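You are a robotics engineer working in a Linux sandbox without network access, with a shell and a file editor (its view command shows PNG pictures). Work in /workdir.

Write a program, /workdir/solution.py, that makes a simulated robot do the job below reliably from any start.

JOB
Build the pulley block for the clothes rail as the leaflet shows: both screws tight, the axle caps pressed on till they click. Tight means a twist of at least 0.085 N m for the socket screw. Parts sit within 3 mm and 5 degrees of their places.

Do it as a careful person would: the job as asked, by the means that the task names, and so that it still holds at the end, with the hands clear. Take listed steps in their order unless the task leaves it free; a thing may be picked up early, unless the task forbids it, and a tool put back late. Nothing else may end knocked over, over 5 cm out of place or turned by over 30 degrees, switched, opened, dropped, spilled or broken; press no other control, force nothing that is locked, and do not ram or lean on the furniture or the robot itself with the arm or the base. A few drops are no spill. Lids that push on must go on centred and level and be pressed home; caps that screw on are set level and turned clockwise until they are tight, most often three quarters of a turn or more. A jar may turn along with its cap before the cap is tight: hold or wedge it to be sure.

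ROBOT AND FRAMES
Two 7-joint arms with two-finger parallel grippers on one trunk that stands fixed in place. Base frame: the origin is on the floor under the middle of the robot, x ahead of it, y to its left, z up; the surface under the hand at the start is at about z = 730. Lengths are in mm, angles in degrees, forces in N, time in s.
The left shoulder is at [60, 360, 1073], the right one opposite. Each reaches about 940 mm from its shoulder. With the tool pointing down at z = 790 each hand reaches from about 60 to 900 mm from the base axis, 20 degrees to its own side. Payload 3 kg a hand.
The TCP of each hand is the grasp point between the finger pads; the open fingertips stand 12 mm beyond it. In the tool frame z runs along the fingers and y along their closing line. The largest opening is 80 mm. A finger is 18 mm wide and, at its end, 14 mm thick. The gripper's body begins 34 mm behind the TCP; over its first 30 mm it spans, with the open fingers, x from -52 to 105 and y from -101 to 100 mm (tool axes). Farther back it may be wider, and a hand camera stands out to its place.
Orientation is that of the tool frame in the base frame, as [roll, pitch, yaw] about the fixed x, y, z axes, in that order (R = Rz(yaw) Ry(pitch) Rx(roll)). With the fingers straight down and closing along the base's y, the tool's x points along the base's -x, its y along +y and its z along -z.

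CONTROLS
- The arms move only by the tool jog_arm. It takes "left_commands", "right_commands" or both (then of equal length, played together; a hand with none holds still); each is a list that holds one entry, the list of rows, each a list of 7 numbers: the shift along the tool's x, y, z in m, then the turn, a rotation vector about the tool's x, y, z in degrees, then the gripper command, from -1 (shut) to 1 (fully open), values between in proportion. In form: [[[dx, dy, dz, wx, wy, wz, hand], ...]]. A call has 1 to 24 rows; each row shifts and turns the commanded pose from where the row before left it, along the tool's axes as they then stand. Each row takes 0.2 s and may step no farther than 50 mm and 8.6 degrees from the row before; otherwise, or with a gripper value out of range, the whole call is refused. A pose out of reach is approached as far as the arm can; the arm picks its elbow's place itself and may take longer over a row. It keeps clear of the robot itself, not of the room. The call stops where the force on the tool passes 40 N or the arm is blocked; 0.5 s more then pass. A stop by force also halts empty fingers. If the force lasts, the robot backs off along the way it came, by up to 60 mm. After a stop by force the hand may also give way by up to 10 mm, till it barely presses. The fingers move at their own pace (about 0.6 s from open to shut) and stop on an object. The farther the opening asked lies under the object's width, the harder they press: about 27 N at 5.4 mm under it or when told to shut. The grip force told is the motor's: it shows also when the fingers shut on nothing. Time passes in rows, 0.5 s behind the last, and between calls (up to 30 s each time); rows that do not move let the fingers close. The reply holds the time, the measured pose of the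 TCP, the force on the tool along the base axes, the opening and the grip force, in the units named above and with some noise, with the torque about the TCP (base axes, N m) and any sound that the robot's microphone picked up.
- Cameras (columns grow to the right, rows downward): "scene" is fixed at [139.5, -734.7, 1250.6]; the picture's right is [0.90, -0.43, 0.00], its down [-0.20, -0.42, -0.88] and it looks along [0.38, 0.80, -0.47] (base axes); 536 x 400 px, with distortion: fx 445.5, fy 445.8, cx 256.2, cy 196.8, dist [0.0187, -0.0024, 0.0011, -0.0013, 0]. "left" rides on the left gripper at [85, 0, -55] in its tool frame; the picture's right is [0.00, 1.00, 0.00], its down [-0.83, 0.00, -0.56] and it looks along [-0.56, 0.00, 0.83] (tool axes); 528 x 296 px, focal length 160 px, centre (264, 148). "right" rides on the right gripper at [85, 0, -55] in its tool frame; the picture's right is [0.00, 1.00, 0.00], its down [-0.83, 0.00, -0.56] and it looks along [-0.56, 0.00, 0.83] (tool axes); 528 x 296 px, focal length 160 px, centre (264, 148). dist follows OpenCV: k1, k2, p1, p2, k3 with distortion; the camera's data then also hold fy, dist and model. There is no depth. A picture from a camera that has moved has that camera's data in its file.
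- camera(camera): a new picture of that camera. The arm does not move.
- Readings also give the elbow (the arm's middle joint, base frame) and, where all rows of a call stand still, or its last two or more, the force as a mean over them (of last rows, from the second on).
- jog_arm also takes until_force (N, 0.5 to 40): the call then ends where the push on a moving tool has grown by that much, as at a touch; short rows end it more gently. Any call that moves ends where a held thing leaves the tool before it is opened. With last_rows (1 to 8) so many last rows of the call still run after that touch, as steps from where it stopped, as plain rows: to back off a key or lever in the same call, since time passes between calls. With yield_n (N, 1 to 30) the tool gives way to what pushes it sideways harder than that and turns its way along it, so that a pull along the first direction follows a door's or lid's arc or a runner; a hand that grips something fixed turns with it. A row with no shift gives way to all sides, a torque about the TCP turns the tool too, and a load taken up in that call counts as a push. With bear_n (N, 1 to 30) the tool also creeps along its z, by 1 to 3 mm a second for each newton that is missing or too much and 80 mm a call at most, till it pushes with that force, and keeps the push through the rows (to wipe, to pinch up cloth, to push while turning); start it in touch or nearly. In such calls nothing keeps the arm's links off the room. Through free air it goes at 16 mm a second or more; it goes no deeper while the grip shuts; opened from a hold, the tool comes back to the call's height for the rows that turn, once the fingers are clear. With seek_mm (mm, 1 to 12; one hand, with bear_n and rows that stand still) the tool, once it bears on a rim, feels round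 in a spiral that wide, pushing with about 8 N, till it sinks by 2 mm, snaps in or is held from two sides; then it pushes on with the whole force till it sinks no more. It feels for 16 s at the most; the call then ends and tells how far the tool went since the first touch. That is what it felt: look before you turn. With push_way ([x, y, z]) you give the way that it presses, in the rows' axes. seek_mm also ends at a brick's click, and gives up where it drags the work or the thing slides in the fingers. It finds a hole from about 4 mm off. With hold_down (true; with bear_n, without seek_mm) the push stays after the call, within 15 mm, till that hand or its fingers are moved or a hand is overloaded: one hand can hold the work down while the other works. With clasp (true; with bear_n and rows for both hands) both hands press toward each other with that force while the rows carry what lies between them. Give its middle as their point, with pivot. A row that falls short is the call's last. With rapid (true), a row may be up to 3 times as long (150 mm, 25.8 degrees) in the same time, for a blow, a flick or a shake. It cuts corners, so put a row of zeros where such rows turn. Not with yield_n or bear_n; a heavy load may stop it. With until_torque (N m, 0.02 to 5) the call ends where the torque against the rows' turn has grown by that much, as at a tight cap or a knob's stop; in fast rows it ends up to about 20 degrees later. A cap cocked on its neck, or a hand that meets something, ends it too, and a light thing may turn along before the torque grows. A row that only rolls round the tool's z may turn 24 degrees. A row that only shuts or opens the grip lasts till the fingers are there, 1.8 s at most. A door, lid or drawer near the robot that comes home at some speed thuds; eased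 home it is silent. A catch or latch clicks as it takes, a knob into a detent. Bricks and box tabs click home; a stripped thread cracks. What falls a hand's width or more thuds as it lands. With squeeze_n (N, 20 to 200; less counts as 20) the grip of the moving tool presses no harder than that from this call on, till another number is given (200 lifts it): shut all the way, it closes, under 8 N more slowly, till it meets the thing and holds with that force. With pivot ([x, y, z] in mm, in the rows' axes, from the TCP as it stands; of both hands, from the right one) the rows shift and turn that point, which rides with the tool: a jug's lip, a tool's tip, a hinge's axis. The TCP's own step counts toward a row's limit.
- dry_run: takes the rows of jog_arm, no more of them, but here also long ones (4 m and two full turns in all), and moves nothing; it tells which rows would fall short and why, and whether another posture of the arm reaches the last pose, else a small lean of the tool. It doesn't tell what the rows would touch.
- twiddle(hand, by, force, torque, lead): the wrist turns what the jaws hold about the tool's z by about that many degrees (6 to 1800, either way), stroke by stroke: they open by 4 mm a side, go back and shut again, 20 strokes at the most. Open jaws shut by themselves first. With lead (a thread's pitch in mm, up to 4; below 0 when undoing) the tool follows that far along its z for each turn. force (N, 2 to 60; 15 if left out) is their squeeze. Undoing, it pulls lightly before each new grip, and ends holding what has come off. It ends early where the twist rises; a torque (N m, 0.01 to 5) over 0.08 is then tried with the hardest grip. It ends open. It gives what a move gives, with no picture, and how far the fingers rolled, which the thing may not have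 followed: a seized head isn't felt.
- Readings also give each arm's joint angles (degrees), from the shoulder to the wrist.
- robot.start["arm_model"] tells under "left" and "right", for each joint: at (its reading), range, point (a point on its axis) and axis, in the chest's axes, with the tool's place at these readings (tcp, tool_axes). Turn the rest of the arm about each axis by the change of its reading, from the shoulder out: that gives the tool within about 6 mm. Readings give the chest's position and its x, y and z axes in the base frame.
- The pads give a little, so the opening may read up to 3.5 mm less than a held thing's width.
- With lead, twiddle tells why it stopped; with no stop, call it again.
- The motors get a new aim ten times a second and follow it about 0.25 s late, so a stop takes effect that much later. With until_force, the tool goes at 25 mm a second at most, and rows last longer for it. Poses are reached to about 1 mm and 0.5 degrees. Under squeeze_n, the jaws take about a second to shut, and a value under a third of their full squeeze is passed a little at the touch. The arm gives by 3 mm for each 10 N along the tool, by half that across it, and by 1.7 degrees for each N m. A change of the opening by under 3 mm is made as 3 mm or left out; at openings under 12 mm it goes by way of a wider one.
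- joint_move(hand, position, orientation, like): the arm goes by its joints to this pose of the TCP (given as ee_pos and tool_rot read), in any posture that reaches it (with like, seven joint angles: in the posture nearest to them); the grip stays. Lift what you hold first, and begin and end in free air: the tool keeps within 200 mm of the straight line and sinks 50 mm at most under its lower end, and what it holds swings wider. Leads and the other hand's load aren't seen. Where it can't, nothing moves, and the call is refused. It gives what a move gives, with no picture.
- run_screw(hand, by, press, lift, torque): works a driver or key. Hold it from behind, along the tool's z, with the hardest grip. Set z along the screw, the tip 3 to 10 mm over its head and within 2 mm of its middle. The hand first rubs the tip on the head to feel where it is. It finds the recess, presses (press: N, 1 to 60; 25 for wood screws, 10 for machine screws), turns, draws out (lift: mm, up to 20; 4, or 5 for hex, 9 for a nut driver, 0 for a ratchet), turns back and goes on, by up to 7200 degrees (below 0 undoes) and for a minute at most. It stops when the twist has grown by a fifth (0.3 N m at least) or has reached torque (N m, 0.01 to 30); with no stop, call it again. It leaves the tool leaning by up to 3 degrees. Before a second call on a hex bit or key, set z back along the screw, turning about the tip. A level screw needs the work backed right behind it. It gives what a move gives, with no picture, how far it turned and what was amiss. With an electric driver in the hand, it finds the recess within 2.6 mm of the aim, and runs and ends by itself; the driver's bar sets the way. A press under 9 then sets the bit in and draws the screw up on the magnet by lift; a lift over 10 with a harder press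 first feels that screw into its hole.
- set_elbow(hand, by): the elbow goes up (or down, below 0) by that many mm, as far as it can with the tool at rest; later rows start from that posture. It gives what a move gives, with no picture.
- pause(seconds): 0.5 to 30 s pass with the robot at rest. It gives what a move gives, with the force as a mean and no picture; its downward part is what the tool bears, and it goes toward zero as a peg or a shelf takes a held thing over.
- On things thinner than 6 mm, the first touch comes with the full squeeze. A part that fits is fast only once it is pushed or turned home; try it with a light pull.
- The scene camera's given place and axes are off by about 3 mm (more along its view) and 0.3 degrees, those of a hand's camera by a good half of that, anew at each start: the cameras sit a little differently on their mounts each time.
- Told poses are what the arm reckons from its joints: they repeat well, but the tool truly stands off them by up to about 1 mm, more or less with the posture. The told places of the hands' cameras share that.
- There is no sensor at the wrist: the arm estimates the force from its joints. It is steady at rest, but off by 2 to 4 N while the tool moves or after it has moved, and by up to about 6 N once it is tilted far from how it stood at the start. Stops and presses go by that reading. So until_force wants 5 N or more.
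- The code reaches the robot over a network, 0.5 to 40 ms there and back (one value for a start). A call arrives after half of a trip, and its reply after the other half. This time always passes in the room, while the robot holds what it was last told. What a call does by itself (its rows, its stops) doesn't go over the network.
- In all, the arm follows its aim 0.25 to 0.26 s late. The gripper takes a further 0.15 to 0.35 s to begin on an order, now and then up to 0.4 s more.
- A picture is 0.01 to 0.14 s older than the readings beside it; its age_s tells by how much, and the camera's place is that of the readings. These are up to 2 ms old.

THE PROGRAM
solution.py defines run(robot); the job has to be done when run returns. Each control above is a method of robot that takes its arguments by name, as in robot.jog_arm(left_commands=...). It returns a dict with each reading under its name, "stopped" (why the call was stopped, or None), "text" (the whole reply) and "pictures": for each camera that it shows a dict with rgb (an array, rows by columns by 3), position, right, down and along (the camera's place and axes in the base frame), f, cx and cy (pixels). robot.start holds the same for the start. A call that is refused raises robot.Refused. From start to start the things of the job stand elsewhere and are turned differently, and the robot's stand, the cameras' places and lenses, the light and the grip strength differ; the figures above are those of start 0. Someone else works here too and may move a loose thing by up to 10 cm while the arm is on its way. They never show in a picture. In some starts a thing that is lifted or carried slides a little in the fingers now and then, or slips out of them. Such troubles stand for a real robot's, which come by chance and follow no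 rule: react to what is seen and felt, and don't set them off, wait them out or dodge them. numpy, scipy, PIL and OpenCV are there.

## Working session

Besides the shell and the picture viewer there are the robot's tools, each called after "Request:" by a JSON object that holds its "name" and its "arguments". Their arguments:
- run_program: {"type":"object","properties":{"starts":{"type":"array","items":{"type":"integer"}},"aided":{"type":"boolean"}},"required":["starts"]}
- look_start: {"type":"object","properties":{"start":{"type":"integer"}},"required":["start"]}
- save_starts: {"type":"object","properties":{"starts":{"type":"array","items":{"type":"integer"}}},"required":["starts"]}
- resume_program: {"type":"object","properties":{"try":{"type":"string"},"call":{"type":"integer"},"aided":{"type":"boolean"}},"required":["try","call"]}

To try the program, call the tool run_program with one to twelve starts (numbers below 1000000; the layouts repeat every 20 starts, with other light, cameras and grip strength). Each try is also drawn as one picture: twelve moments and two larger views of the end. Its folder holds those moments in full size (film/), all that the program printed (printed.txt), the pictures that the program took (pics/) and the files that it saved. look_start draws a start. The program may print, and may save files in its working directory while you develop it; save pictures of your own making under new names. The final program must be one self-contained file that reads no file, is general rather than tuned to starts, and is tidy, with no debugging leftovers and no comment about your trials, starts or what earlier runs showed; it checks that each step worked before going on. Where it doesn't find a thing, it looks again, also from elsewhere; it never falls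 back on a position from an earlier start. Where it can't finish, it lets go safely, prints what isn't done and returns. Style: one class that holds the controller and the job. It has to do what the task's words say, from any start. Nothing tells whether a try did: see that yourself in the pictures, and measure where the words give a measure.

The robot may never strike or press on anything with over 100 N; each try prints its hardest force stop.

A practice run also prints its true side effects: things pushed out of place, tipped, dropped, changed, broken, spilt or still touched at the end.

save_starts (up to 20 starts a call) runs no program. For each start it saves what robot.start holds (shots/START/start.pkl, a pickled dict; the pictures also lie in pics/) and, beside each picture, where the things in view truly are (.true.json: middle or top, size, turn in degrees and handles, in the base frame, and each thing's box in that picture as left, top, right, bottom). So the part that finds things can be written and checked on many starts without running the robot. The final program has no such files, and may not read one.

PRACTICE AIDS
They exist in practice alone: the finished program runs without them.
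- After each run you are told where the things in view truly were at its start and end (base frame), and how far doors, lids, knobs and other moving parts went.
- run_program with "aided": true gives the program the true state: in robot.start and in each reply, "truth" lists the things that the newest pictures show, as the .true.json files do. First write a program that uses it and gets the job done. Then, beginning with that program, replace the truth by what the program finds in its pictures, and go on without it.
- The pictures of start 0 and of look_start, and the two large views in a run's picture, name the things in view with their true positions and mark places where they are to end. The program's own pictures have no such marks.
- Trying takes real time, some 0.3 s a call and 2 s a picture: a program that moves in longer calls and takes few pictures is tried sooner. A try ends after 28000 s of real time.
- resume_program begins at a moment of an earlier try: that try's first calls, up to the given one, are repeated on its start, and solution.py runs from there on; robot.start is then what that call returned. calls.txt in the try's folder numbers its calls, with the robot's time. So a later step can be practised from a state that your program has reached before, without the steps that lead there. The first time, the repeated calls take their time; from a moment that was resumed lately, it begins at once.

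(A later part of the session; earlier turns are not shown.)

View /workdir/m0.png

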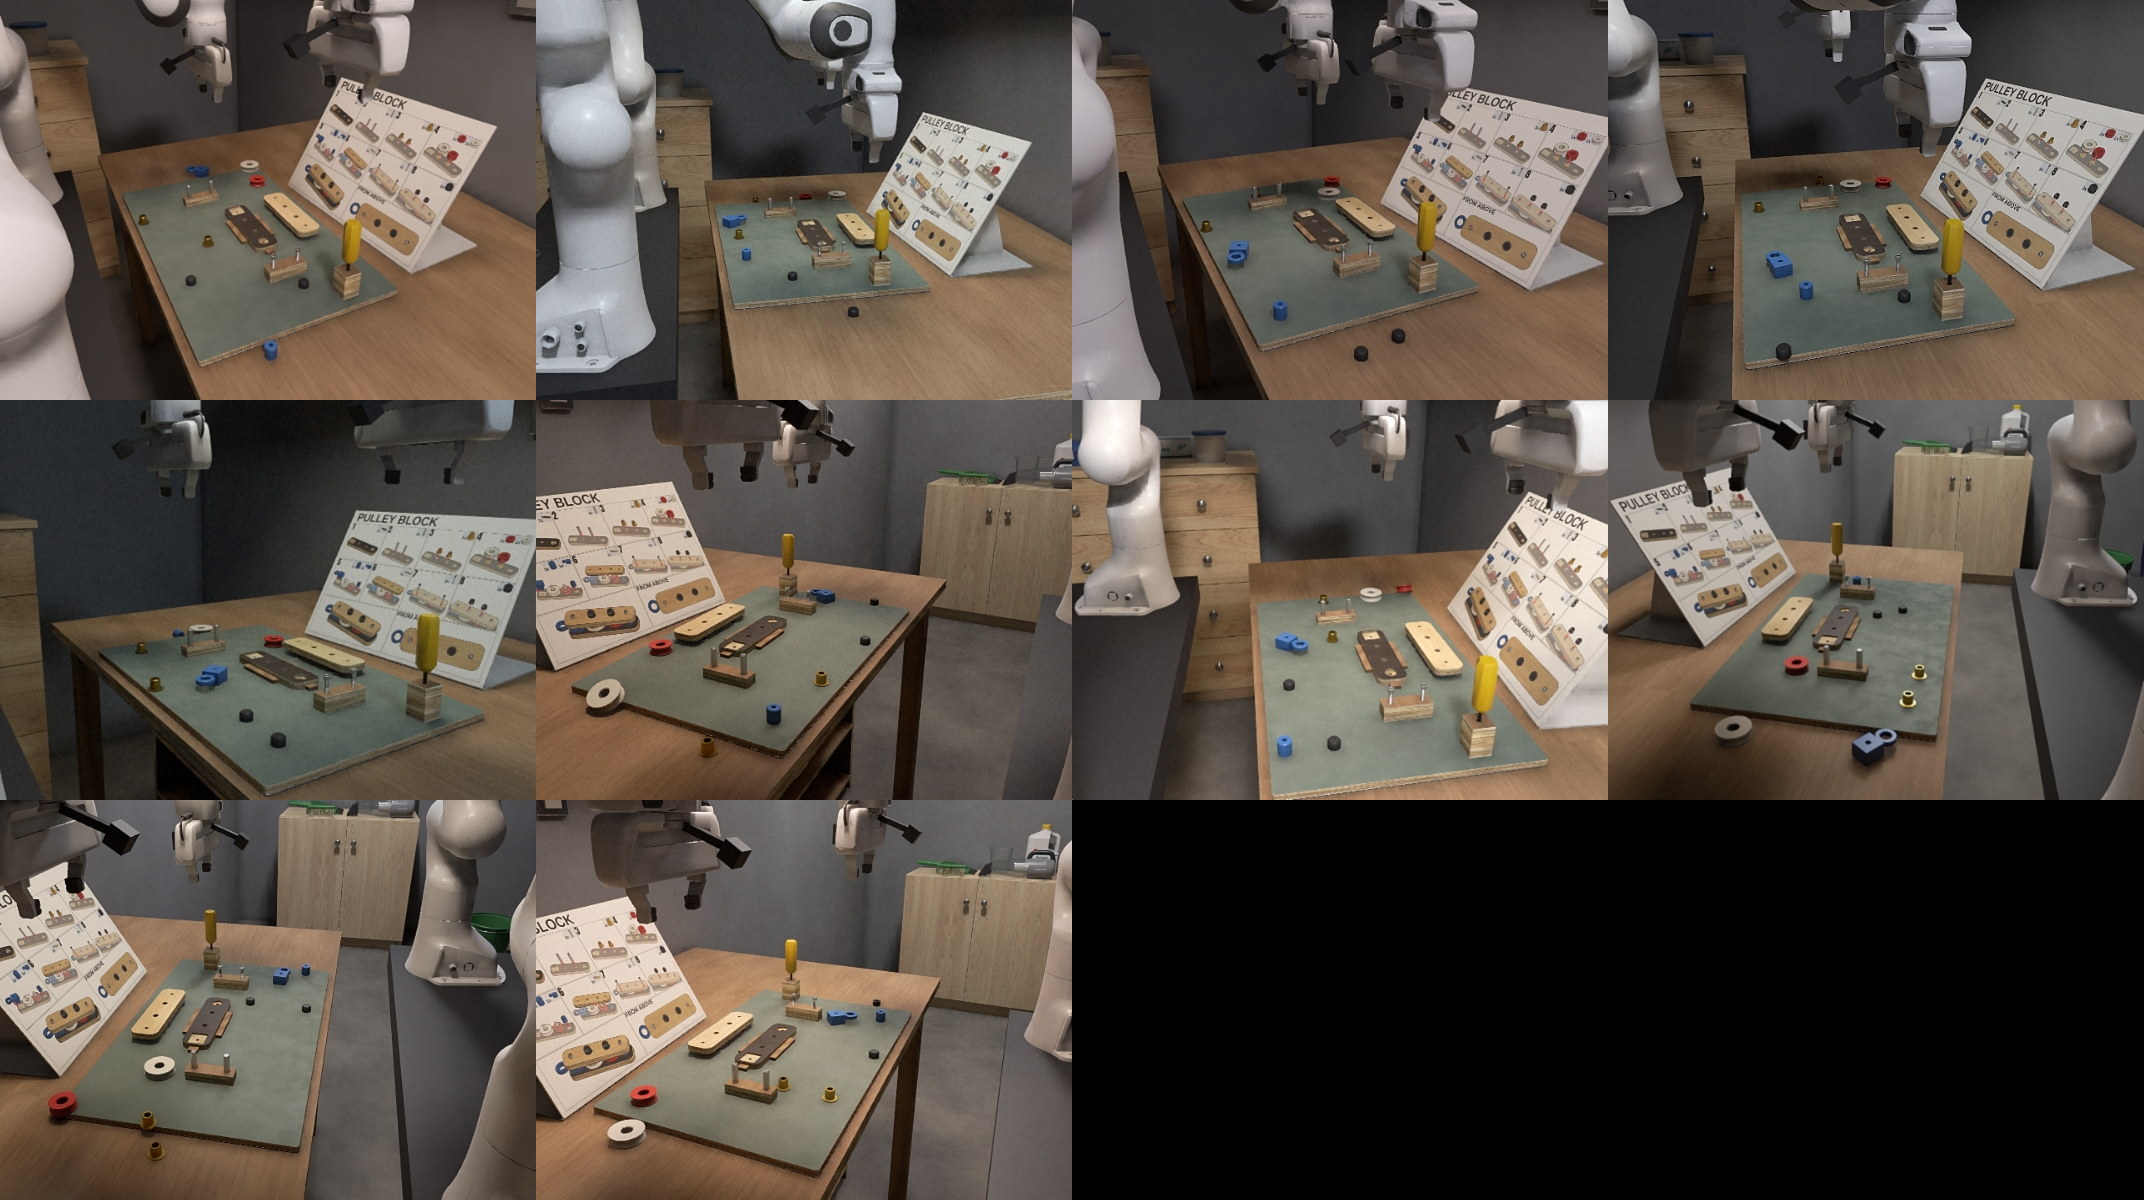

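View /workdir/m1.png

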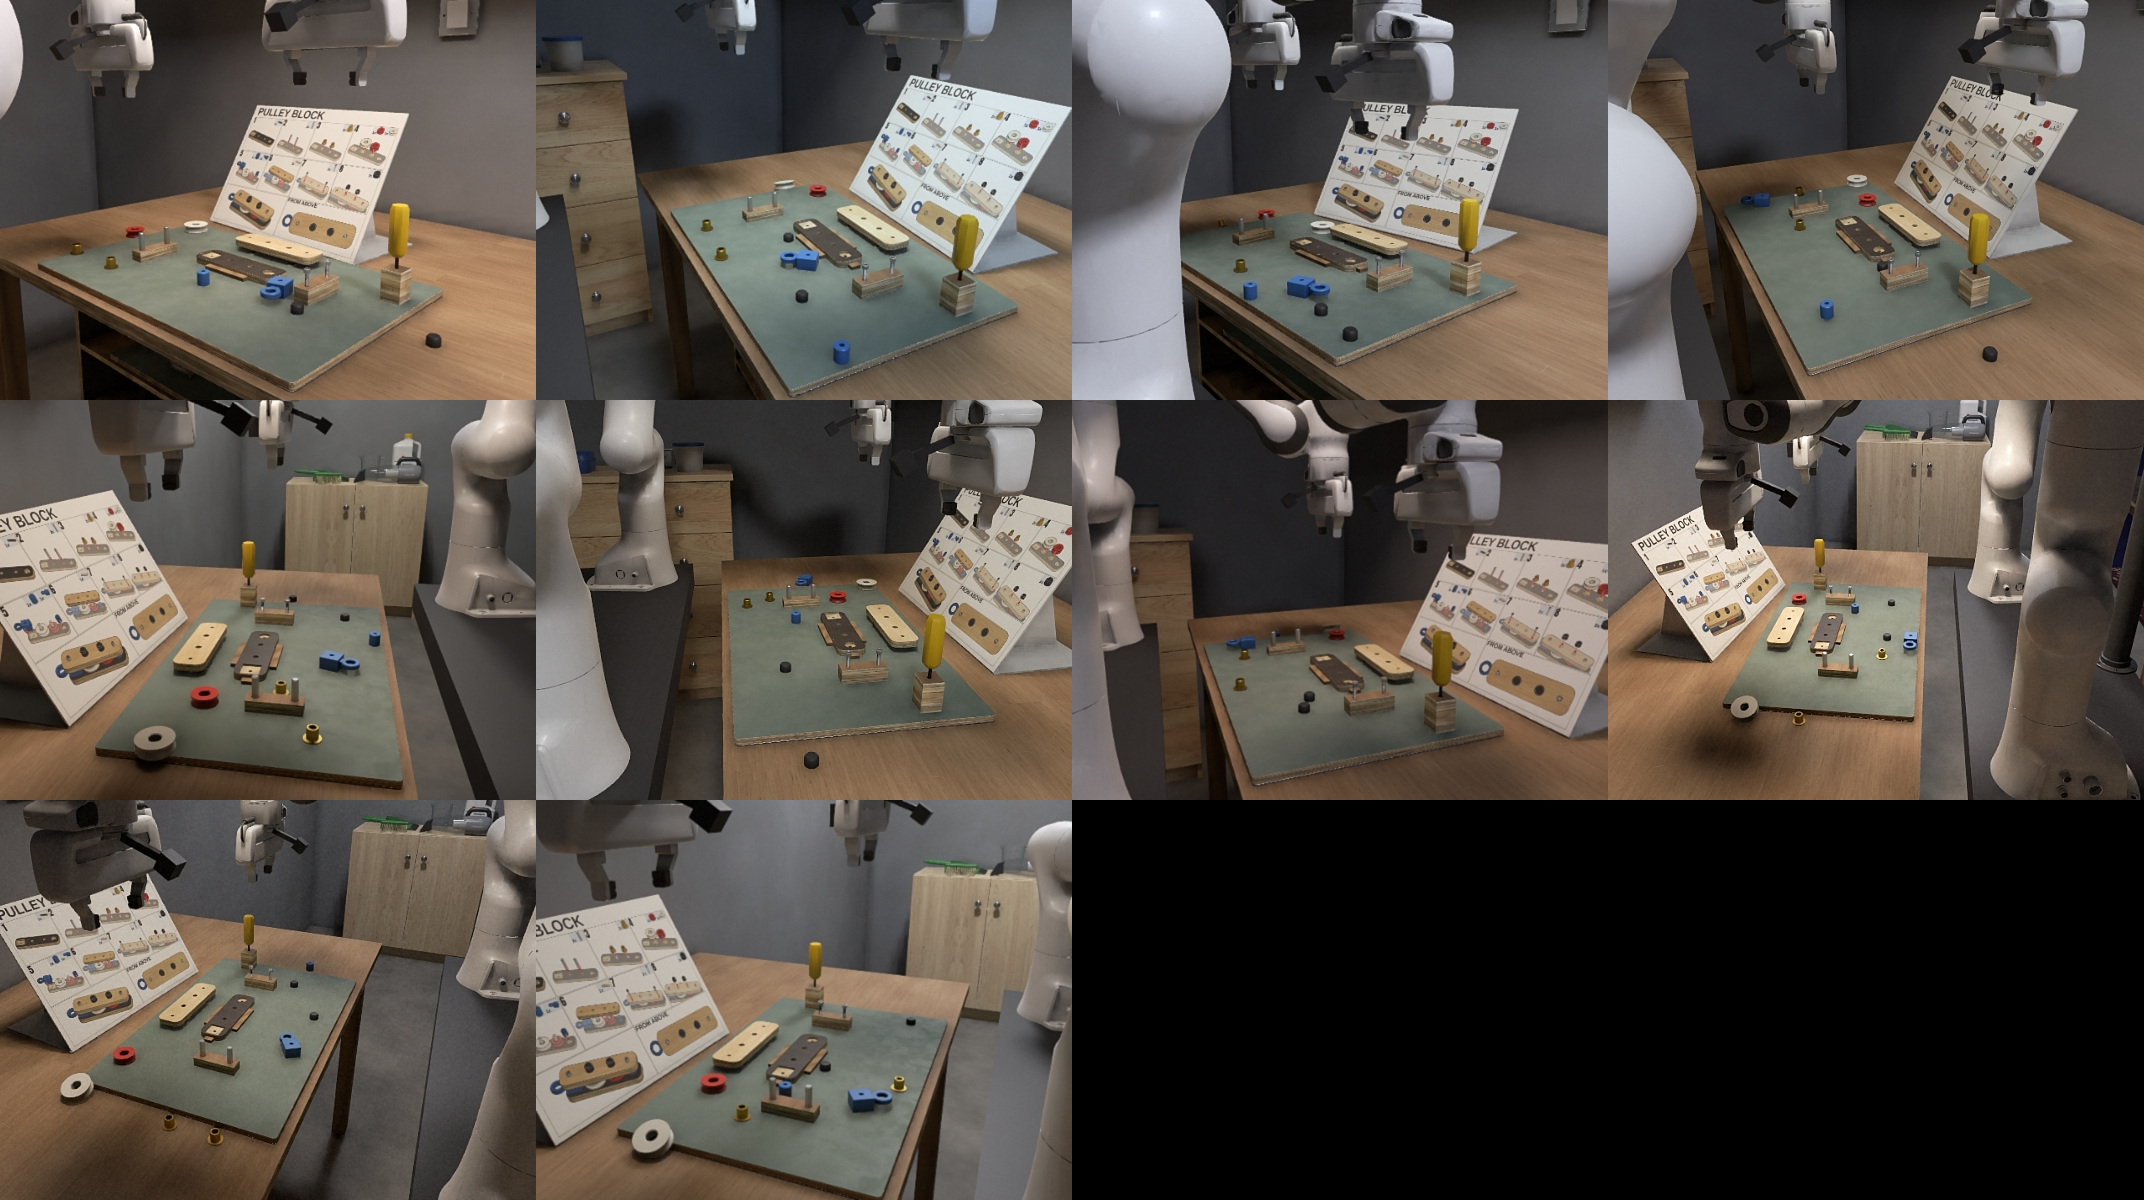

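```bash
cd /workdir; sed -n 137,400p layouts.txt | grep -v -e 'axle \[' -e 'socket' -e 'upper' -e 'screwdriver' | cut -c1-100; grep leaflet layouts.txt; cat shots/*/pics/*.true.json | grep -o '"name": "[a-z ]*"' | sort | uniq -c
```

```text
--- 8 [607.6, 294.9, 1084.1] [180.0, -0.1, -179.9] [595.8, -219.8, 984.2] [-180.0, 0.0, -180.0] [0.0
    axle cap [343.0, -91.0, 748.0] [19.0, 19.0, 13.0] -169.0 0
    axle cap [462.0, -97.0, 748.0] [19.0, 19.0, 13.0] -3.0 0
    flanged bush [504.0, 330.0, 739.0] [24.0, 24.0, 18.0] -61.0 0
    flanged bush [532.0, 287.0, 751.0] [24.0, 24.0, 18.0] 174.0 0
    hanging eye [414.0, -226.0, 753.0] [63.0, 30.0, 22.0] 85.0 0
    large sheave [561.0, 166.0, 749.0] [50.0, 50.0, 15.0] 93.0 0
    lower cheek [525.0, 1.0, 748.0] [178.0, 52.0, 12.0] -90.0 0
    pulley board [495.0, 0.0, 760.0] [580.0, 370.0, 60.0] -90.0 0
    small sheave [672.0, 279.0, 749.0] [40.0, 40.0, 15.0] 75.0 0
    spacer [364.0, -263.0, 753.0] [20.0, 20.0, 22.0] -33.0 0
--- 9 [568.9, 166.9, 1055.9] [-180.0, -0.1, 179.9] [461.1, -276.7, 1059.0] [180.0, 0.0, 180.0] [0.1,
    axle cap [451.0, -426.0, 736.0] [19.0, 19.0, 13.0] 18.0 180
    axle cap [380.0, -142.0, 748.0] [19.0, 19.0, 13.0] -10.0 0
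    flanged bush [405.0, 24.0, 751.0] [24.0, 24.0, 18.0] -113.0 0
    flanged bush [485.0, 24.0, 751.0] [24.0, 24.0, 18.0] -46.0 0
    hanging eye [484.0, -274.0, 753.0] [63.0, 30.0, 22.0] 38.0 0
    large sheave [637.0, 220.0, 737.0] [50.0, 50.0, 15.0] -78.0 0
    lower cheek [575.0, -99.0, 748.0] [178.0, 52.0, 12.0] -90.0 0
    pulley board [545.0, -100.0, 760.0] [580.0, 370.0, 60.0] -90.0 0
    small sheave [667.0, 145.0, 749.0] [40.0, 40.0, 15.0] -3.0 0
    spacer [412.0, -311.0, 753.0] [20.0, 20.0, 22.0] 46.0 0
--- 10 [556.9, 148.5, 1037.9] [-180.0, 0.0, -180.0] [591.6, -293.0, 1062.0] [180.0, 0.0, -180.0] [0.
    axle cap [556.0, -279.0, 748.0] [19.0, 19.0, 13.0] 111.0 0
    axle cap [618.0, -450.0, 736.0] [19.0, 19.0, 13.0] -1.0 0
    flanged bush [484.0, 70.0, 751.0] [24.0, 24.0, 18.0] 48.0 0
    flanged bush [484.0, 183.0, 751.0] [24.0, 24.0, 18.0] -170.0 0
    hanging eye [575.0, -223.0, 753.0] [63.0, 30.0, 22.0] 14.0 0
    large sheave [736.0, 140.0, 749.0] [50.0, 50.0, 15.0] 104.0 0
    lower cheek [625.0, -99.0, 748.0] [178.0, 52.0, 12.0] -90.0 0
    pulley board [595.0, -100.0, 760.0] [580.0, 370.0, 60.0] -90.0 0
    small sheave [650.0, 238.0, 737.0] [40.0, 40.0, 15.0] 59.0 0
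    spacer [538.0, -105.0, 753.0] [20.0, 20.0, 22.0] 152.0 0
--- 11 [527.9, 326.6, 1066.1] [-180.0, 0.0, -180.0] [599.9, -170.8, 1072.3] [-180.0, 0.0, -180.0] [-
    axle cap [522.0, 45.0, 748.0] [19.0, 19.0, 13.0] 129.0 0
    axle cap [455.0, -137.0, 748.0] [19.0, 19.0, 13.0] -125.0 0
    flanged bush [390.0, 37.0, 751.0] [24.0, 24.0, 18.0] -90.0 0
    flanged bush [402.0, 160.0, 751.0] [24.0, 24.0, 18.0] -24.0 0
    hanging eye [497.0, -45.0, 753.0] [63.0, 30.0, 22.0] -40.0 0
    large sheave [641.0, 312.0, 744.0] [50.0, 50.0, 15.0] -142.0 16
    lower cheek [575.0, 1.0, 748.0] [178.0, 52.0, 12.0] -90.0 0
    pulley board [545.0, 0.0, 760.0] [580.0, 370.0, 60.0] -90.0 0
    small sheave [686.0, 226.0, 749.0] [40.0, 40.0, 15.0] 158.0 0
    spacer [438.0, -273.0, 753.0] [20.0, 20.0, 22.0] 135.0 0
--- 12 [525.2, 151.1, 1045.0] [179.9, -0.1, 180.0] [463.1, -252.2, 992.8] [179.9, -0.1, 179.9] [0.1,
    axle cap [355.0, -312.0, 748.0] [19.0, 19.0, 13.0] 87.0 0
    axle cap [370.0, -233.0, 748.0] [19.0, 19.0, 13.0] 170.0 0
    flanged bush [473.0, 252.0, 744.0] [24.0, 24.0, 18.0] -38.0 36
    flanged bush [368.0, -16.0, 751.0] [24.0, 24.0, 18.0] -177.0 0
    hanging eye [396.0, -173.0, 753.0] [63.0, 30.0, 22.0] 113.0 0
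    large sheave [618.0, 82.0, 749.0] [50.0, 50.0, 15.0] 177.0 0
    lower cheek [525.0, -49.0, 748.0] [178.0, 52.0, 12.0] -90.0 0
    pulley board [495.0, -50.0, 760.0] [580.0, 370.0, 60.0] -90.0 0
    small sheave [607.0, 283.0, 737.0] [40.0, 40.0, 15.0] -176.0 0
    spacer [322.0, -126.0, 753.0] [20.0, 20.0, 22.0] -73.0 0
--- 13 [458.9, 266.8, 1008.6] [-180.0, 0.0, 180.0] [663.1, -116.3, 1037.6] [180.0, 0.0, 180.0] [0.0,
    axle cap [457.0, -64.0, 748.0] [19.0, 19.0, 13.0] -85.0 0
    axle cap [491.0, -310.0, 736.0] [19.0, 19.0, 13.0] 163.0 0
    flanged bush [382.0, 153.0, 751.0] [24.0, 24.0, 18.0] 158.0 0
    flanged bush [439.0, 329.0, 751.0] [24.0, 24.0, 18.0] 38.0 0
    hanging eye [330.0, 312.0, 753.0] [63.0, 30.0, 22.0] -20.0 0
    large sheave [593.0, 336.0, 749.0] [50.0, 50.0, 15.0] 65.0 0
    lower cheek [475.0, 51.0, 748.0] [178.0, 52.0, 12.0] -90.0 0
    pulley leaflet [770.0, 102.0, 863.0] [420.0, 193.0, 265.0] -94.0 0
    small sheave [562.0, 212.0, 749.0] [40.0, 40.0, 15.0] -105.0 0
    spacer [323.0, -146.0, 753.0] [20.0, 20.0, 22.0] 150.0 0
--- 14 [544.5, 244.4, 1057.6] [-180.0, 0.1, -180.0] [482.7, -250.2, 1051.4] [180.0, 0.0, 180.0] [0.0
    axle cap [452.0, -338.0, 736.0] [19.0, 19.0, 13.0] -138.0 0
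    axle cap [331.0, -204.0, 748.0] [19.0, 19.0, 13.0] -107.0 0
    flanged bush [366.0, 227.0, 751.0] [24.0, 24.0, 18.0] -112.0 0
    flanged bush [420.0, 118.0, 751.0] [24.0, 24.0, 18.0] -33.0 0
    hanging eye [335.0, 23.0, 753.0] [63.0, 30.0, 22.0] -18.0 0
    large sheave [554.0, 278.0, 749.0] [50.0, 50.0, 15.0] -151.0 0
    lower cheek [475.0, 1.0, 748.0] [178.0, 52.0, 12.0] -90.0 0
    pulley leaflet [768.0, 25.0, 863.0] [420.0, 193.0, 265.0] -95.0 0
    small sheave [524.0, 162.0, 749.0] [40.0, 40.0, 15.0] -175.0 0
    spacer [277.0, -87.0, 753.0] [20.0, 20.0, 22.0] -175.0 0
--- 15 [613.1, 279.1, 1047.4] [180.0, -0.1, 180.0] [587.0, -259.4, 1016.8] [180.0, 0.1, -179.9] [0.0
    axle cap [350.0, -170.0, 748.0] [19.0, 19.0, 13.0] 127.0 0
    axle cap [355.0, -387.0, 736.0] [19.0, 19.0, 13.0] -93.0 0
    flanged bush [356.0, 161.0, 751.0] [24.0, 24.0, 18.0] 21.0 0
    flanged bush [302.0, 128.0, 751.0] [24.0, 24.0, 18.0] 160.0 0
    hanging eye [455.0, 282.0, 741.0] [63.0, 30.0, 22.0] 59.0 0
    large sheave [603.0, 211.0, 749.0] [50.0, 50.0, 15.0] 167.0 0
    lower cheek [475.0, -49.0, 748.0] [178.0, 52.0, 12.0] -90.0 0
    pulley board [445.0, -50.0, 760.0] [580.0, 370.0, 60.0] -90.0 0
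    small sheave [512.0, 136.0, 749.0] [40.0, 40.0, 15.0] -179.0 0
    spacer [397.0, 24.0, 753.0] [20.0, 20.0, 22.0] 46.0 0
--- 16 [543.3, 173.0, 999.3] [180.0, 0.0, -179.9] [535.9, -287.3, 1002.4] [-180.0, 0.0, -179.9] [0.0
    axle cap [372.0, -185.0, 748.0] [19.0, 19.0, 13.0] -47.0 0
    axle cap [393.0, -146.0, 748.0] [19.0, 19.0, 13.0] -122.0 0
    flanged bush [294.0, -57.0, 751.0] [24.0, 24.0, 18.0] -65.0 0
    flanged bush [331.0, 106.0, 751.0] [24.0, 24.0, 18.0] -30.0 0
    hanging eye [335.0, 181.0, 753.0] [63.0, 30.0, 22.0] -5.0 0
    large sheave [580.0, 257.0, 744.0] [50.0, 50.0, 15.0] 126.0 17
    lower cheek [475.0, -49.0, 748.0] [178.0, 52.0, 12.0] -90.0 0
    pulley leaflet [776.0, -161.0, 863.0] [420.0, 193.0, 265.0] -83.0 0
    small sheave [565.0, 179.0, 749.0] [40.0, 40.0, 15.0] -124.0 0
    spacer [435.0, 262.0, 740.0] [20.0, 20.0, 22.0] -3.0 90
--- 17 [578.5, 185.9, 1070.9] [-180.0, 0.0, -179.9] [560.6, -317.3, 1057.6] [-180.0, 0.0, 179.9] [0.
    axle cap [333.0, -43.0, 748.0] [19.0, 19.0, 13.0] -73.0 0
    axle cap [336.0, -224.0, 748.0] [19.0, 19.0, 13.0] -44.0 0
    flanged bush [338.0, 37.0, 751.0] [24.0, 24.0, 18.0] 24.0 0
    flanged bush [473.0, 263.0, 739.0] [24.0, 24.0, 18.0] -143.0 0
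    hanging eye [278.0, -14.0, 753.0] [63.0, 30.0, 22.0] -92.0 0
    large sheave [578.0, 256.0, 745.0] [50.0, 50.0, 15.0] 159.0 18
    lower cheek [475.0, -49.0, 748.0] [178.0, 52.0, 12.0] -90.0 0
    pulley leaflet [772.0, -135.0, 863.0] [420.0, 193.0, 265.0] -98.0 0
    small sheave [580.0, -212.0, 749.0] [40.0, 40.0, 15.0] 102.0 0
    spacer [425.0, -169.0, 753.0] [20.0, 20.0, 22.0] 39.0 0
--- 18 [596.5, 340.1, 1067.1] [180.0, 0.0, 179.9] [597.6, -180.0, 1001.5] [-180.0, -0.1, -180.0] [-0
    axle cap [407.0, -19.0, 748.0] [19.0, 19.0, 13.0] 29.0 0
    axle cap [495.0, -148.0, 748.0] [19.0, 19.0, 13.0] 61.0 0
    flanged bush [529.0, 366.0, 739.0] [24.0, 24.0, 18.0] 32.0 0
    flanged bush [449.0, 365.0, 739.0] [24.0, 24.0, 18.0] 1.0 0
    hanging eye [419.0, 109.0, 753.0] [63.0, 30.0, 22.0] 123.0 0
    large sheave [714.0, 360.0, 744.0] [50.0, 50.0, 15.0] -59.0 16
    lower cheek [575.0, 51.0, 748.0] [178.0, 52.0, 12.0] -90.0 0
    pulley board [545.0, 50.0, 760.0] [580.0, 370.0, 60.0] -90.0 0
    small sheave [691.0, 260.0, 749.0] [40.0, 40.0, 15.0] 72.0 0
    spacer [493.0, -276.0, 741.0] [20.0, 20.0, 22.0] 0.0 0
--- 19 [524.2, 382.3, 1085.4] [180.0, 0.0, 180.0] [406.9, -54.7, 1079.6] [180.0, 0.0, 180.0] [0.1, -
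    axle cap [421.0, 67.0, 748.0] [19.0, 19.0, 13.0] 48.0 0
    axle cap [327.0, -188.0, 748.0] [19.0, 19.0, 13.0] -112.0 0
    flanged bush [481.0, 251.0, 751.0] [24.0, 24.0, 18.0] 18.0 0
    flanged bush [294.0, 84.0, 751.0] [24.0, 24.0, 18.0] -95.0 0
    hanging eye [321.0, 152.0, 753.0] [63.0, 30.0, 22.0] 32.0 0
    large sheave [562.0, 348.0, 747.0] [50.0, 50.0, 15.0] 15.0 24
    lower cheek [475.0, 51.0, 748.0] [178.0, 52.0, 12.0] -90.0 0
    pulley board [445.0, 50.0, 760.0] [580.0, 370.0, 60.0] -90.0 0
    small sheave [561.0, 193.0, 749.0] [40.0, 40.0, 15.0] 144.0 0
    spacer [447.0, 176.0, 753.0] [20.0, 20.0, 22.0] 166.0 0
    pulley leaflet [818.0, -15.0, 863.0] [420.0, 193.0, 265.0] -94.0 0
    pulley leaflet [828.0, -156.0, 863.0] [420.0, 193.0, 265.0] -95.0 0
    pulley leaflet [770.0, 102.0, 863.0] [420.0, 193.0, 265.0] -94.0 0
    pulley leaflet [768.0, 25.0, 863.0] [420.0, 193.0, 265.0] -95.0 0
    pulley leaflet [776.0, -161.0, 863.0] [420.0, 193.0, 265.0] -83.0 0
    pulley leaflet [772.0, -135.0, 863.0] [420.0, 193.0, 265.0] -98.0 0
    120 "name": "axle cap"
    120 "name": "axle"
    120 "name": "flanged bush"
     60 "name": "hanging eye"
     60 "name": "hex screwdriver"
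     60 "name": "large sheave"
     60 "name": "lower cheek"
     42 "name": "pulley board"
     18 "name": "pulley leaflet"
     60 "name": "small sheave"
    120 "name": "socket screw"
     60 "name": "spacer"
     60 "name": "upper cheek"
```

```bash
mkdir -p /workdir/dev; cd /workdir; cat > dev/base0.py <<'EOF'
import numpy as np, cv2, pickle
from scipy.spatial.transform import Rotation as Rot
DOWN=np.array([[-1.,0,0],[0,1,0],[0,0,-1]])
def Rz(a): return Rot.from_euler('z',a,degrees=True).as_matrix()
def Ry(a): return Rot.from_euler('y',a,degrees=True).as_matrix()
def Rx(a): return Rot.from_euler('x',a,degrees=True).as_matrix()
class B:
    def __init__(s,robot):
        s.r=robot; s.last=robot.start; s.g={'left':1.,'right':1.}; s.n=0
    def pose(s,h):
        return np.array(s.last[h+'_ee_pos']),Rot.from_euler('xyz',s.last[h+'_tool_rot'],degrees=True).as_matrix()
    def move(s,h,p,R=None,g=None,step=45,rstep=8,pad=0,**kw):
        p0,R0=s.pose(h); p=np.array(p,float)
        if R is None: R=R0
        if g is not None: s.g[h]=g
        rv=Rot.from_matrix(R0.T@R).as_rotvec(degrees=True)
        n=max(1,int(np.ceil(max(np.linalg.norm(p-p0)/step,np.linalg.norm(rv)/rstep))))
        rows=[];Rc=R0
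        for i in range(n):
            rows.append(list(Rc.T@(p-p0)/n/1000)+list(rv/n)+[s.g[h]])
            Rc=Rc@Rot.from_rotvec(rv/n,degrees=True).as_matrix()
        rows+=[[0]*6+[s.g[h]]]*pad
        for i in range(0,len(rows),24):
            s.last=s.r.jog_arm(**{h+'_commands':[[[float(v) for v in r] for r in rows[i:i+24]]]},**kw)
            if s.last['stopped']: break
        q,Q=s.pose(h)
        print('move',h,np.round(p,1),'err',np.round(q-p,2),np.round(Rot.from_matrix(Q@R.T).as_rotvec(degrees=True),2),'F',s.last[h+'_contact_force'],'w',s.last[h+'_width'],s.last['stopped'],'t',s.last['clock'])
    def cam(s,h):
        r=s.r.camera(camera=h); return r['pictures'][h]
EOF
cat dev/base0.py > solution.py; cat >> solution.py <<'EOF'
def run(robot):
    b=B(robot)
    b.move('left',[450,330,1000],DOWN)
    print(b.last['text']); print(list(b.last.keys())); print(b.last.get('pictures',{}).keys())
    R=Ry(-24)@DOWN
    pics=[]
    for p in [(690,-20,1000),(720,-150,965),(720,-50,965),(720,50,965),(720,130,965),(680,130,890),(680,50,890),(680,-50,890),(680,-130,920)]:
        b.move('right',p,R)
        pics.append(b.cam('right'))
    b.move('right',[500,-100,930],DOWN)
    for p in [(475,0,860),(475,0,800),(475,60,790),(475,-60,790),(573,0,810),(470,-165,830),(483,-209,830),(376,-12,790),(306,-115,790),(364,-314,790)]:
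        b.move('right',p,DOWN)
        pics.append(b.cam('right'))
    r=robot.camera(camera='right'); print(r['text'],r.keys())
    b.move('right',[400,-300,950],DOWN)
    for p in [(471,339,790),(606,285,800),(585,192,800),(430,165,830)]:
        b.move('left',p,DOWN)
        pics.append(b.cam('left'))
    pickle.dump(pics,open('pics.pkl','wb'))
EOF
```

```text
(no output)
```

Request:
{"name": "run_program", "arguments": {"starts": [0]}}

```text
start 0: the program ran to its end; ended at 35 s after 50 calls; force stops 0; side effects: none; picture: runs/002_start0/film.png
truly, at the start (base frame, mm): upper cheek middle [573.0, 1.0, 758.0], turned -90.0 degrees; axle middle [395.0, 165.0, 769.0], turned -90.0 degrees; flanged bush middle [277.0, 128.0, 751.0], turned 54.0 degrees; large sheave middle [606.0, 285.0, 749.0], turned -171.0 degrees; axle middle [450.0, 165.0, 769.0], turned -90.0 degrees; flanged bush middle [376.0, -12.0, 751.0], turned 100.0 degrees; small sheave middle [585.0, 192.0, 749.0], turned 137.0 degrees; hanging eye middle [471.0, 339.0, 741.0], turned -49.0 degrees; spacer middle [364.0, -314.0, 741.0], turned 142.0 degrees; axle cap middle [306.0, -115.0, 748.0], turned -177.0 degrees; socket screw middle [445.0, -165.0, 769.0], turned -90.0 degrees; axle cap middle [483.0, -209.0, 748.0], turned 33.0 degrees; socket screw middle [495.0, -165.0, 769.0], turned -90.0 degrees; hex screwdriver middle [540.0, -255.0, 815.0], turned -90.0 degrees; lower cheek middle [475.0, 1.0, 748.0], turned -90.0 degrees; pulley board middle [445.0, 0.0, 760.0], turned -90.0 degrees
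truly, at the end (base frame, mm): upper cheek middle [573.0, 1.0, 758.0], turned -90.0 degrees; axle middle [395.0, 165.0, 769.0], turned -90.0 degrees; flanged bush middle [277.0, 128.0, 751.0], turned 54.0 degrees; large sheave middle [606.0, 285.0, 749.0], turned -171.0 degrees; axle middle [450.0, 165.0, 769.0], turned -90.0 degrees; flanged bush middle [376.0, -12.0, 751.0], turned 100.0 degrees; small sheave middle [585.0, 192.0, 749.0], turned 137.0 degrees; hanging eye middle [471.0, 339.0, 741.0], turned -49.0 degrees; spacer middle [364.0, -314.0, 741.0], turned 142.0 degrees; axle cap middle [306.0, -115.0, 748.0], turned -177.0 degrees; socket screw middle [445.0, -165.0, 769.0], turned -90.0 degrees; axle cap middle [483.0, -209.0, 748.0], turned 33.0 degrees; socket screw middle [495.0, -165.0, 769.0], turned -90.0 degrees; hex screwdriver middle [540.0, -255.0, 815.0], turned -90.0 degrees; lower cheek middle [475.0, 1.0, 748.0], turned -90.0 degrees; pulley board middle [445.0, 0.0, 760.0], turned -90.0 degrees
 [-1.4, 0.4, 1.0] w 80.0 None t 4.2
move right [720. -50. 965.] err [ 0.2 -0.8  0.2] [ 0.  -0.  -0.4] F [-1.1, 0.3, -0.1] w 80.0 None t 5.4
move right [720.  50. 965.] err [ 0.   0.1 -1.3] [-0.46  0.2  -0.  ] F [-0.3, 1.1, 0.1] w 80.0 None t 6.5
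move right [720. 130. 965.] err [ 0.1 -0.5  1.4] [ 0.09 -0.1   0.14] F [-2.2, 1.9, 0.8] w 80.0 None t 8.3
move right [680. 130. 890.] err [-0.9 -0.4 -0.8] [ 0.09 -0.1   0.14] F [-1.7, 1.6, 0.8] w 80.0 None t 9.4
move right [680.  50. 890.] err [0.1 1.8 0.2] [0.09 0.   0.14] F [-2.0, 0.1, 0.4] w 80.0 None t 11.1
move right [680. -50. 890.] err [-0.8 -0.8 -0.6] [-0.18 -0.1  -0.18] F [-0.5, -1.3, -0.3] w 80.0 None t 12.4
move right [ 680. -130.  920.] err [ 0.8 -0.1 -0.1] [ 0.09  0.2  -0.06] F [-1.0, 1.0, -1.3] w 80.0 None t 14.2
move right [ 500. -100.  930.] err [-0.8 -0.2 -0.2] [ 0.1 -0.4  0. ] F [-1.8, -0.9, -1.3] w 80.0 None t 15.7
move right [475.   0. 860.] err [0.4 0.2 0. ] [-0.4  0.2  0.2] F [0.0, -0.3, 0.8] w 80.0 None t 16.8
move right [475.   0. 800.] err [-0.7  0.3 -0.7] [ 0.2  0.1 -0.3] F [0.9, 0.1, 0.0] w 80.0 None t 17.8
move right [475.  60. 790.] err [0.2 0.1 0.5] [0.1 0.1 0.2] F [0.4, 1.1, 1.7] w 80.0 None t 18.8
move right [475. -60. 790.] err [-0.9 -0.6  0.4] [ 0.4 -0.1  0.3] F [-0.2, 1.3, 0.2] w 80.0 None t 19.9
move right [573.   0. 810.] err [1.4 0.6 0. ] [-0.3  0.4 -0.3] F [0.2, -0.4, 1.4] w 80.0 None t 21.1
move right [ 470. -165.  830.] err [-0.4 -0.2 -1.6] [ 0.3 -0.5 -0.3] F [0.7, 0.5, 1.1] w 80.0 None t 22.7
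move right [ 483. -209.  830.] err [-0.7 -0.2  0.4] [-0.4 -0.2  0.4] F [-0.5, 1.6, -0.2] w 80.0 None t 23.6
move right [376. -12. 790.] err [0.2 0.8 0.6] [-0.2  0.5 -0.3] F [-0.5, -0.2, 1.0] w 80.0 None t 25.4
move right [ 306. -115.  790.] err [ 0.9 -0.4 -0.3] [ 0.3 -0.3 -0.2] F [-1.1, 0.7, -0.2] w 80.0 None t 26.6
move right [ 364. -314.  790.] err [ 0.9 -0.4 -0.4] [0.1 0.1 0.2] F [-0.7, 0.0, -0.1] w 80.0 None t 28.3
taken dict_keys(['stopped', 'text', 'taken', 'pictures'])
move right [ 400. -300.  950.] err [0.4 1.1 0.7] [-0.2 -0.   0.2] F [0.1, 1.2, -0.4] w 80.0 None t 29.9
move left [471. 339. 790.] err [-0.3  0.1  1. ] [-0.   0.1 -0. ] F [1.8, -0.6, 1.3] w 80.0 None t 31.4
move left [606. 285. 800.] err [ 0.5  0.2 -0.3] [ 0.1  0.2 -0. ] F [1.5, -1.2, -0.3] w 80.0 None t 32.8
move left [585. 192. 800.] err [-0.6  0.  -0.4] [ 0.  -0.4  0.2] F [1.0, -1.1, -0.7] w 80.0 None t 33.9
move left [430. 165. 830.] err [ 0.2  1.3 -0.1] [ 0.1 -0.3  0.1] F [2.6, -0.6, -1.1] w 80.0 None t 35.3
```

```bash
cd /workdir; ls -R runs/002_start0 | head -80; head -30 runs/002_start0/printed.txt; head -8 runs/002_start0/calls.txt | cut -c1-400
```

```text
runs/002_start0:
calls.txt
film
film.png
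pics
pics.pkl
printed.txt
solution.py

runs/002_start0/film:
00_0s.png
01_5s.png
02_5s.png
03_11s.png
04_17s.png
05_17s.png
06_23s.png
07_23s.png
08_28s.png
09_34s.png
10_34s.png
11_35s.png

runs/002_start0/pics:
000_left.json
000_left.png
000_right.json
000_right.png
000_scene.json
000_scene.png
003_right.json
003_right.png
005_right.json
005_right.png
008_right.json
008_right.png
010_right.json
010_right.png
012_right.json
012_right.png
014_right.json
014_right.png
017_right.json
017_right.png
019_right.json
019_right.png
021_right.json
021_right.png
025_right.json
025_right.png
027_right.json
027_right.png
029_right.json
029_right.png
031_right.json
031_right.png
033_right.json
033_right.png
036_right.json
036_right.png
038_right.json
038_right.png
040_right.json
040_right.png
042_right.json
042_right.png
045_right.json
045_right.png
046_right.json
046_right.png
049_left.json
049_left.png
051_left.json
051_left.png
054_left.json
054_left.png
056_left.json
056_left.png
move left [ 450.  330. 1000.] err [ 0.1  0.2 -0.9] [-0.1  0.  -0. ] F [2.0, -0.2, -0.6] w 80.0 None t 1.1
clock: 1.1
left_ee_pos: [450.1, 330.2, 999.1]
left_tool_rot: [-179.9, 0.0, 180.0]
left_contact_force: [2.0, -0.2, -0.6]
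left_moment: [0.03, 0.12, -0.02]
left_width: 80.0
left_finger_force: 0.1
left_joint angles: [5.1, -21.7, -0.8, 152.9, -0.2, 48.7, 4.5]
left_elbow: [20.1, 365.0, 1397.0]
right_ee_pos: [563.5, -173.2, 1079.9]
right_tool_rot: [-180.0, 0.0, -180.0]
right_contact_force: [0.4, -0.3, -0.8]
right_moment: [0.1, 0.03, -0.01]
right_width: 80.0
right_finger_force: 0.2
right_joint angles: [15.9, -2.2, 4.4, 119.8, 0.2, 62.4, 20.2]
right_elbow: [126.0, -334.7, 1392.0]
left joints allow a turn about the tool's z of: [260.0, -160.0]
chest position: [0.3, 0.0, 1072.9]
chest axes: [[1.0, 0.0, -0.0002], [0.0, 1.0, 0.0], [0.0002, 0.0, 1.0]]
['stopped', 'text', 'clock', 'left_ee_pos', 'left_tool_rot', 'left_contact_force', 'left_moment', 'left_width', 'left_finger_force', 'left_joint angles', 'left_elbow', 'right_ee_pos', 'right_tool_rot', 'right_contact_force', 'right_moment', 'right_width', 'right_finger_force', 'right_joint angles', 'right_elbow', "left joints allow a turn about the tool's z of", 'chest position', 'chest axes', 'pictures']
dict_keys([])
move right [ 690.  -20. 1000.] err [-0.6 -0.8 -0.1] [0.09 0.   0.24] F [-2.1, -0.4, 0.8] w 80.0 None t 2.9
move right [ 720. -150.  965.] err [-0.1  1.1  0.4] [ 0.18 -0.   -0.12] F [-1.4, 0.4, 1.0] w 80.0 None t 4.2
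move right [720. -50. 965.] err [ 0.2 -0.8  0.2] [ 0.  -0.  -0.4] F [-1.1, 0.3, -0.1] w 80.0 None t 5.4
move right [720.  50. 965.] err [ 0.   0.1 -1.3] [-0.46  0.2  -0.  ] F [-0.3, 1.1, 0.1] w 80.0 None t 6.5
move right [720. 130. 965.] err [ 0.1 -0.5  1.4] [ 0.09 -0.1   0.14] F [-2.2, 1.9, 0.8] w 80.0 None t 8.3
move right [680. 130. 890.] err [-0.9 -0.4 -0.8] [ 0.09 -0.1   0.14] F [-1.7, 1.6, 0.8] w 80.0 None t 9.4
move right [680.  50. 890.] err [0.1 1.8 0.2] [0.09 0.   0.14] F [-2.0, 0.1, 0.4] w 80.0 None t 11.1
1 1.1 s jog_arm
2 2.9 s jog_arm
3 2.9 s camera
4 4.2 s jog_arm
5 4.2 s camera
6 5.4 s jog_arm
7 5.4 s camera
8 6.5 s jog_arm
```

```bash
cd /workdir; cat > dev/mont.py <<'EOF'
import sys
from PIL import Image
# mont.py out cols scale rot files...
out,cols,sc,rot=sys.argv[1],int(sys.argv[2]),float(sys.argv[3]),int(sys.argv[4])
ims=[Image.open(f).convert('RGB').rotate(rot) for f in sys.argv[5:]]
ims=[i.resize((int(i.width*sc),int(i.height*sc)),Image.LANCZOS) for i in ims]
w=max(i.width for i in ims);h=max(i.height for i in ims)
W=Image.new('RGB',(w*cols,h*((len(ims)+cols-1)//cols)))
for k,i in enumerate(ims): W.paste(i,((k%cols)*w,(k//cols)*h))
W.save(out)
EOF
P=runs/002_start0/pics; python3 dev/mont.py a.png 2 1.9 180 $P/003_right.png $P/005_right.png $P/008_right.png $P/010_right.png $P/012_right.png $P/017_right.png
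```

```text
(no output)
```

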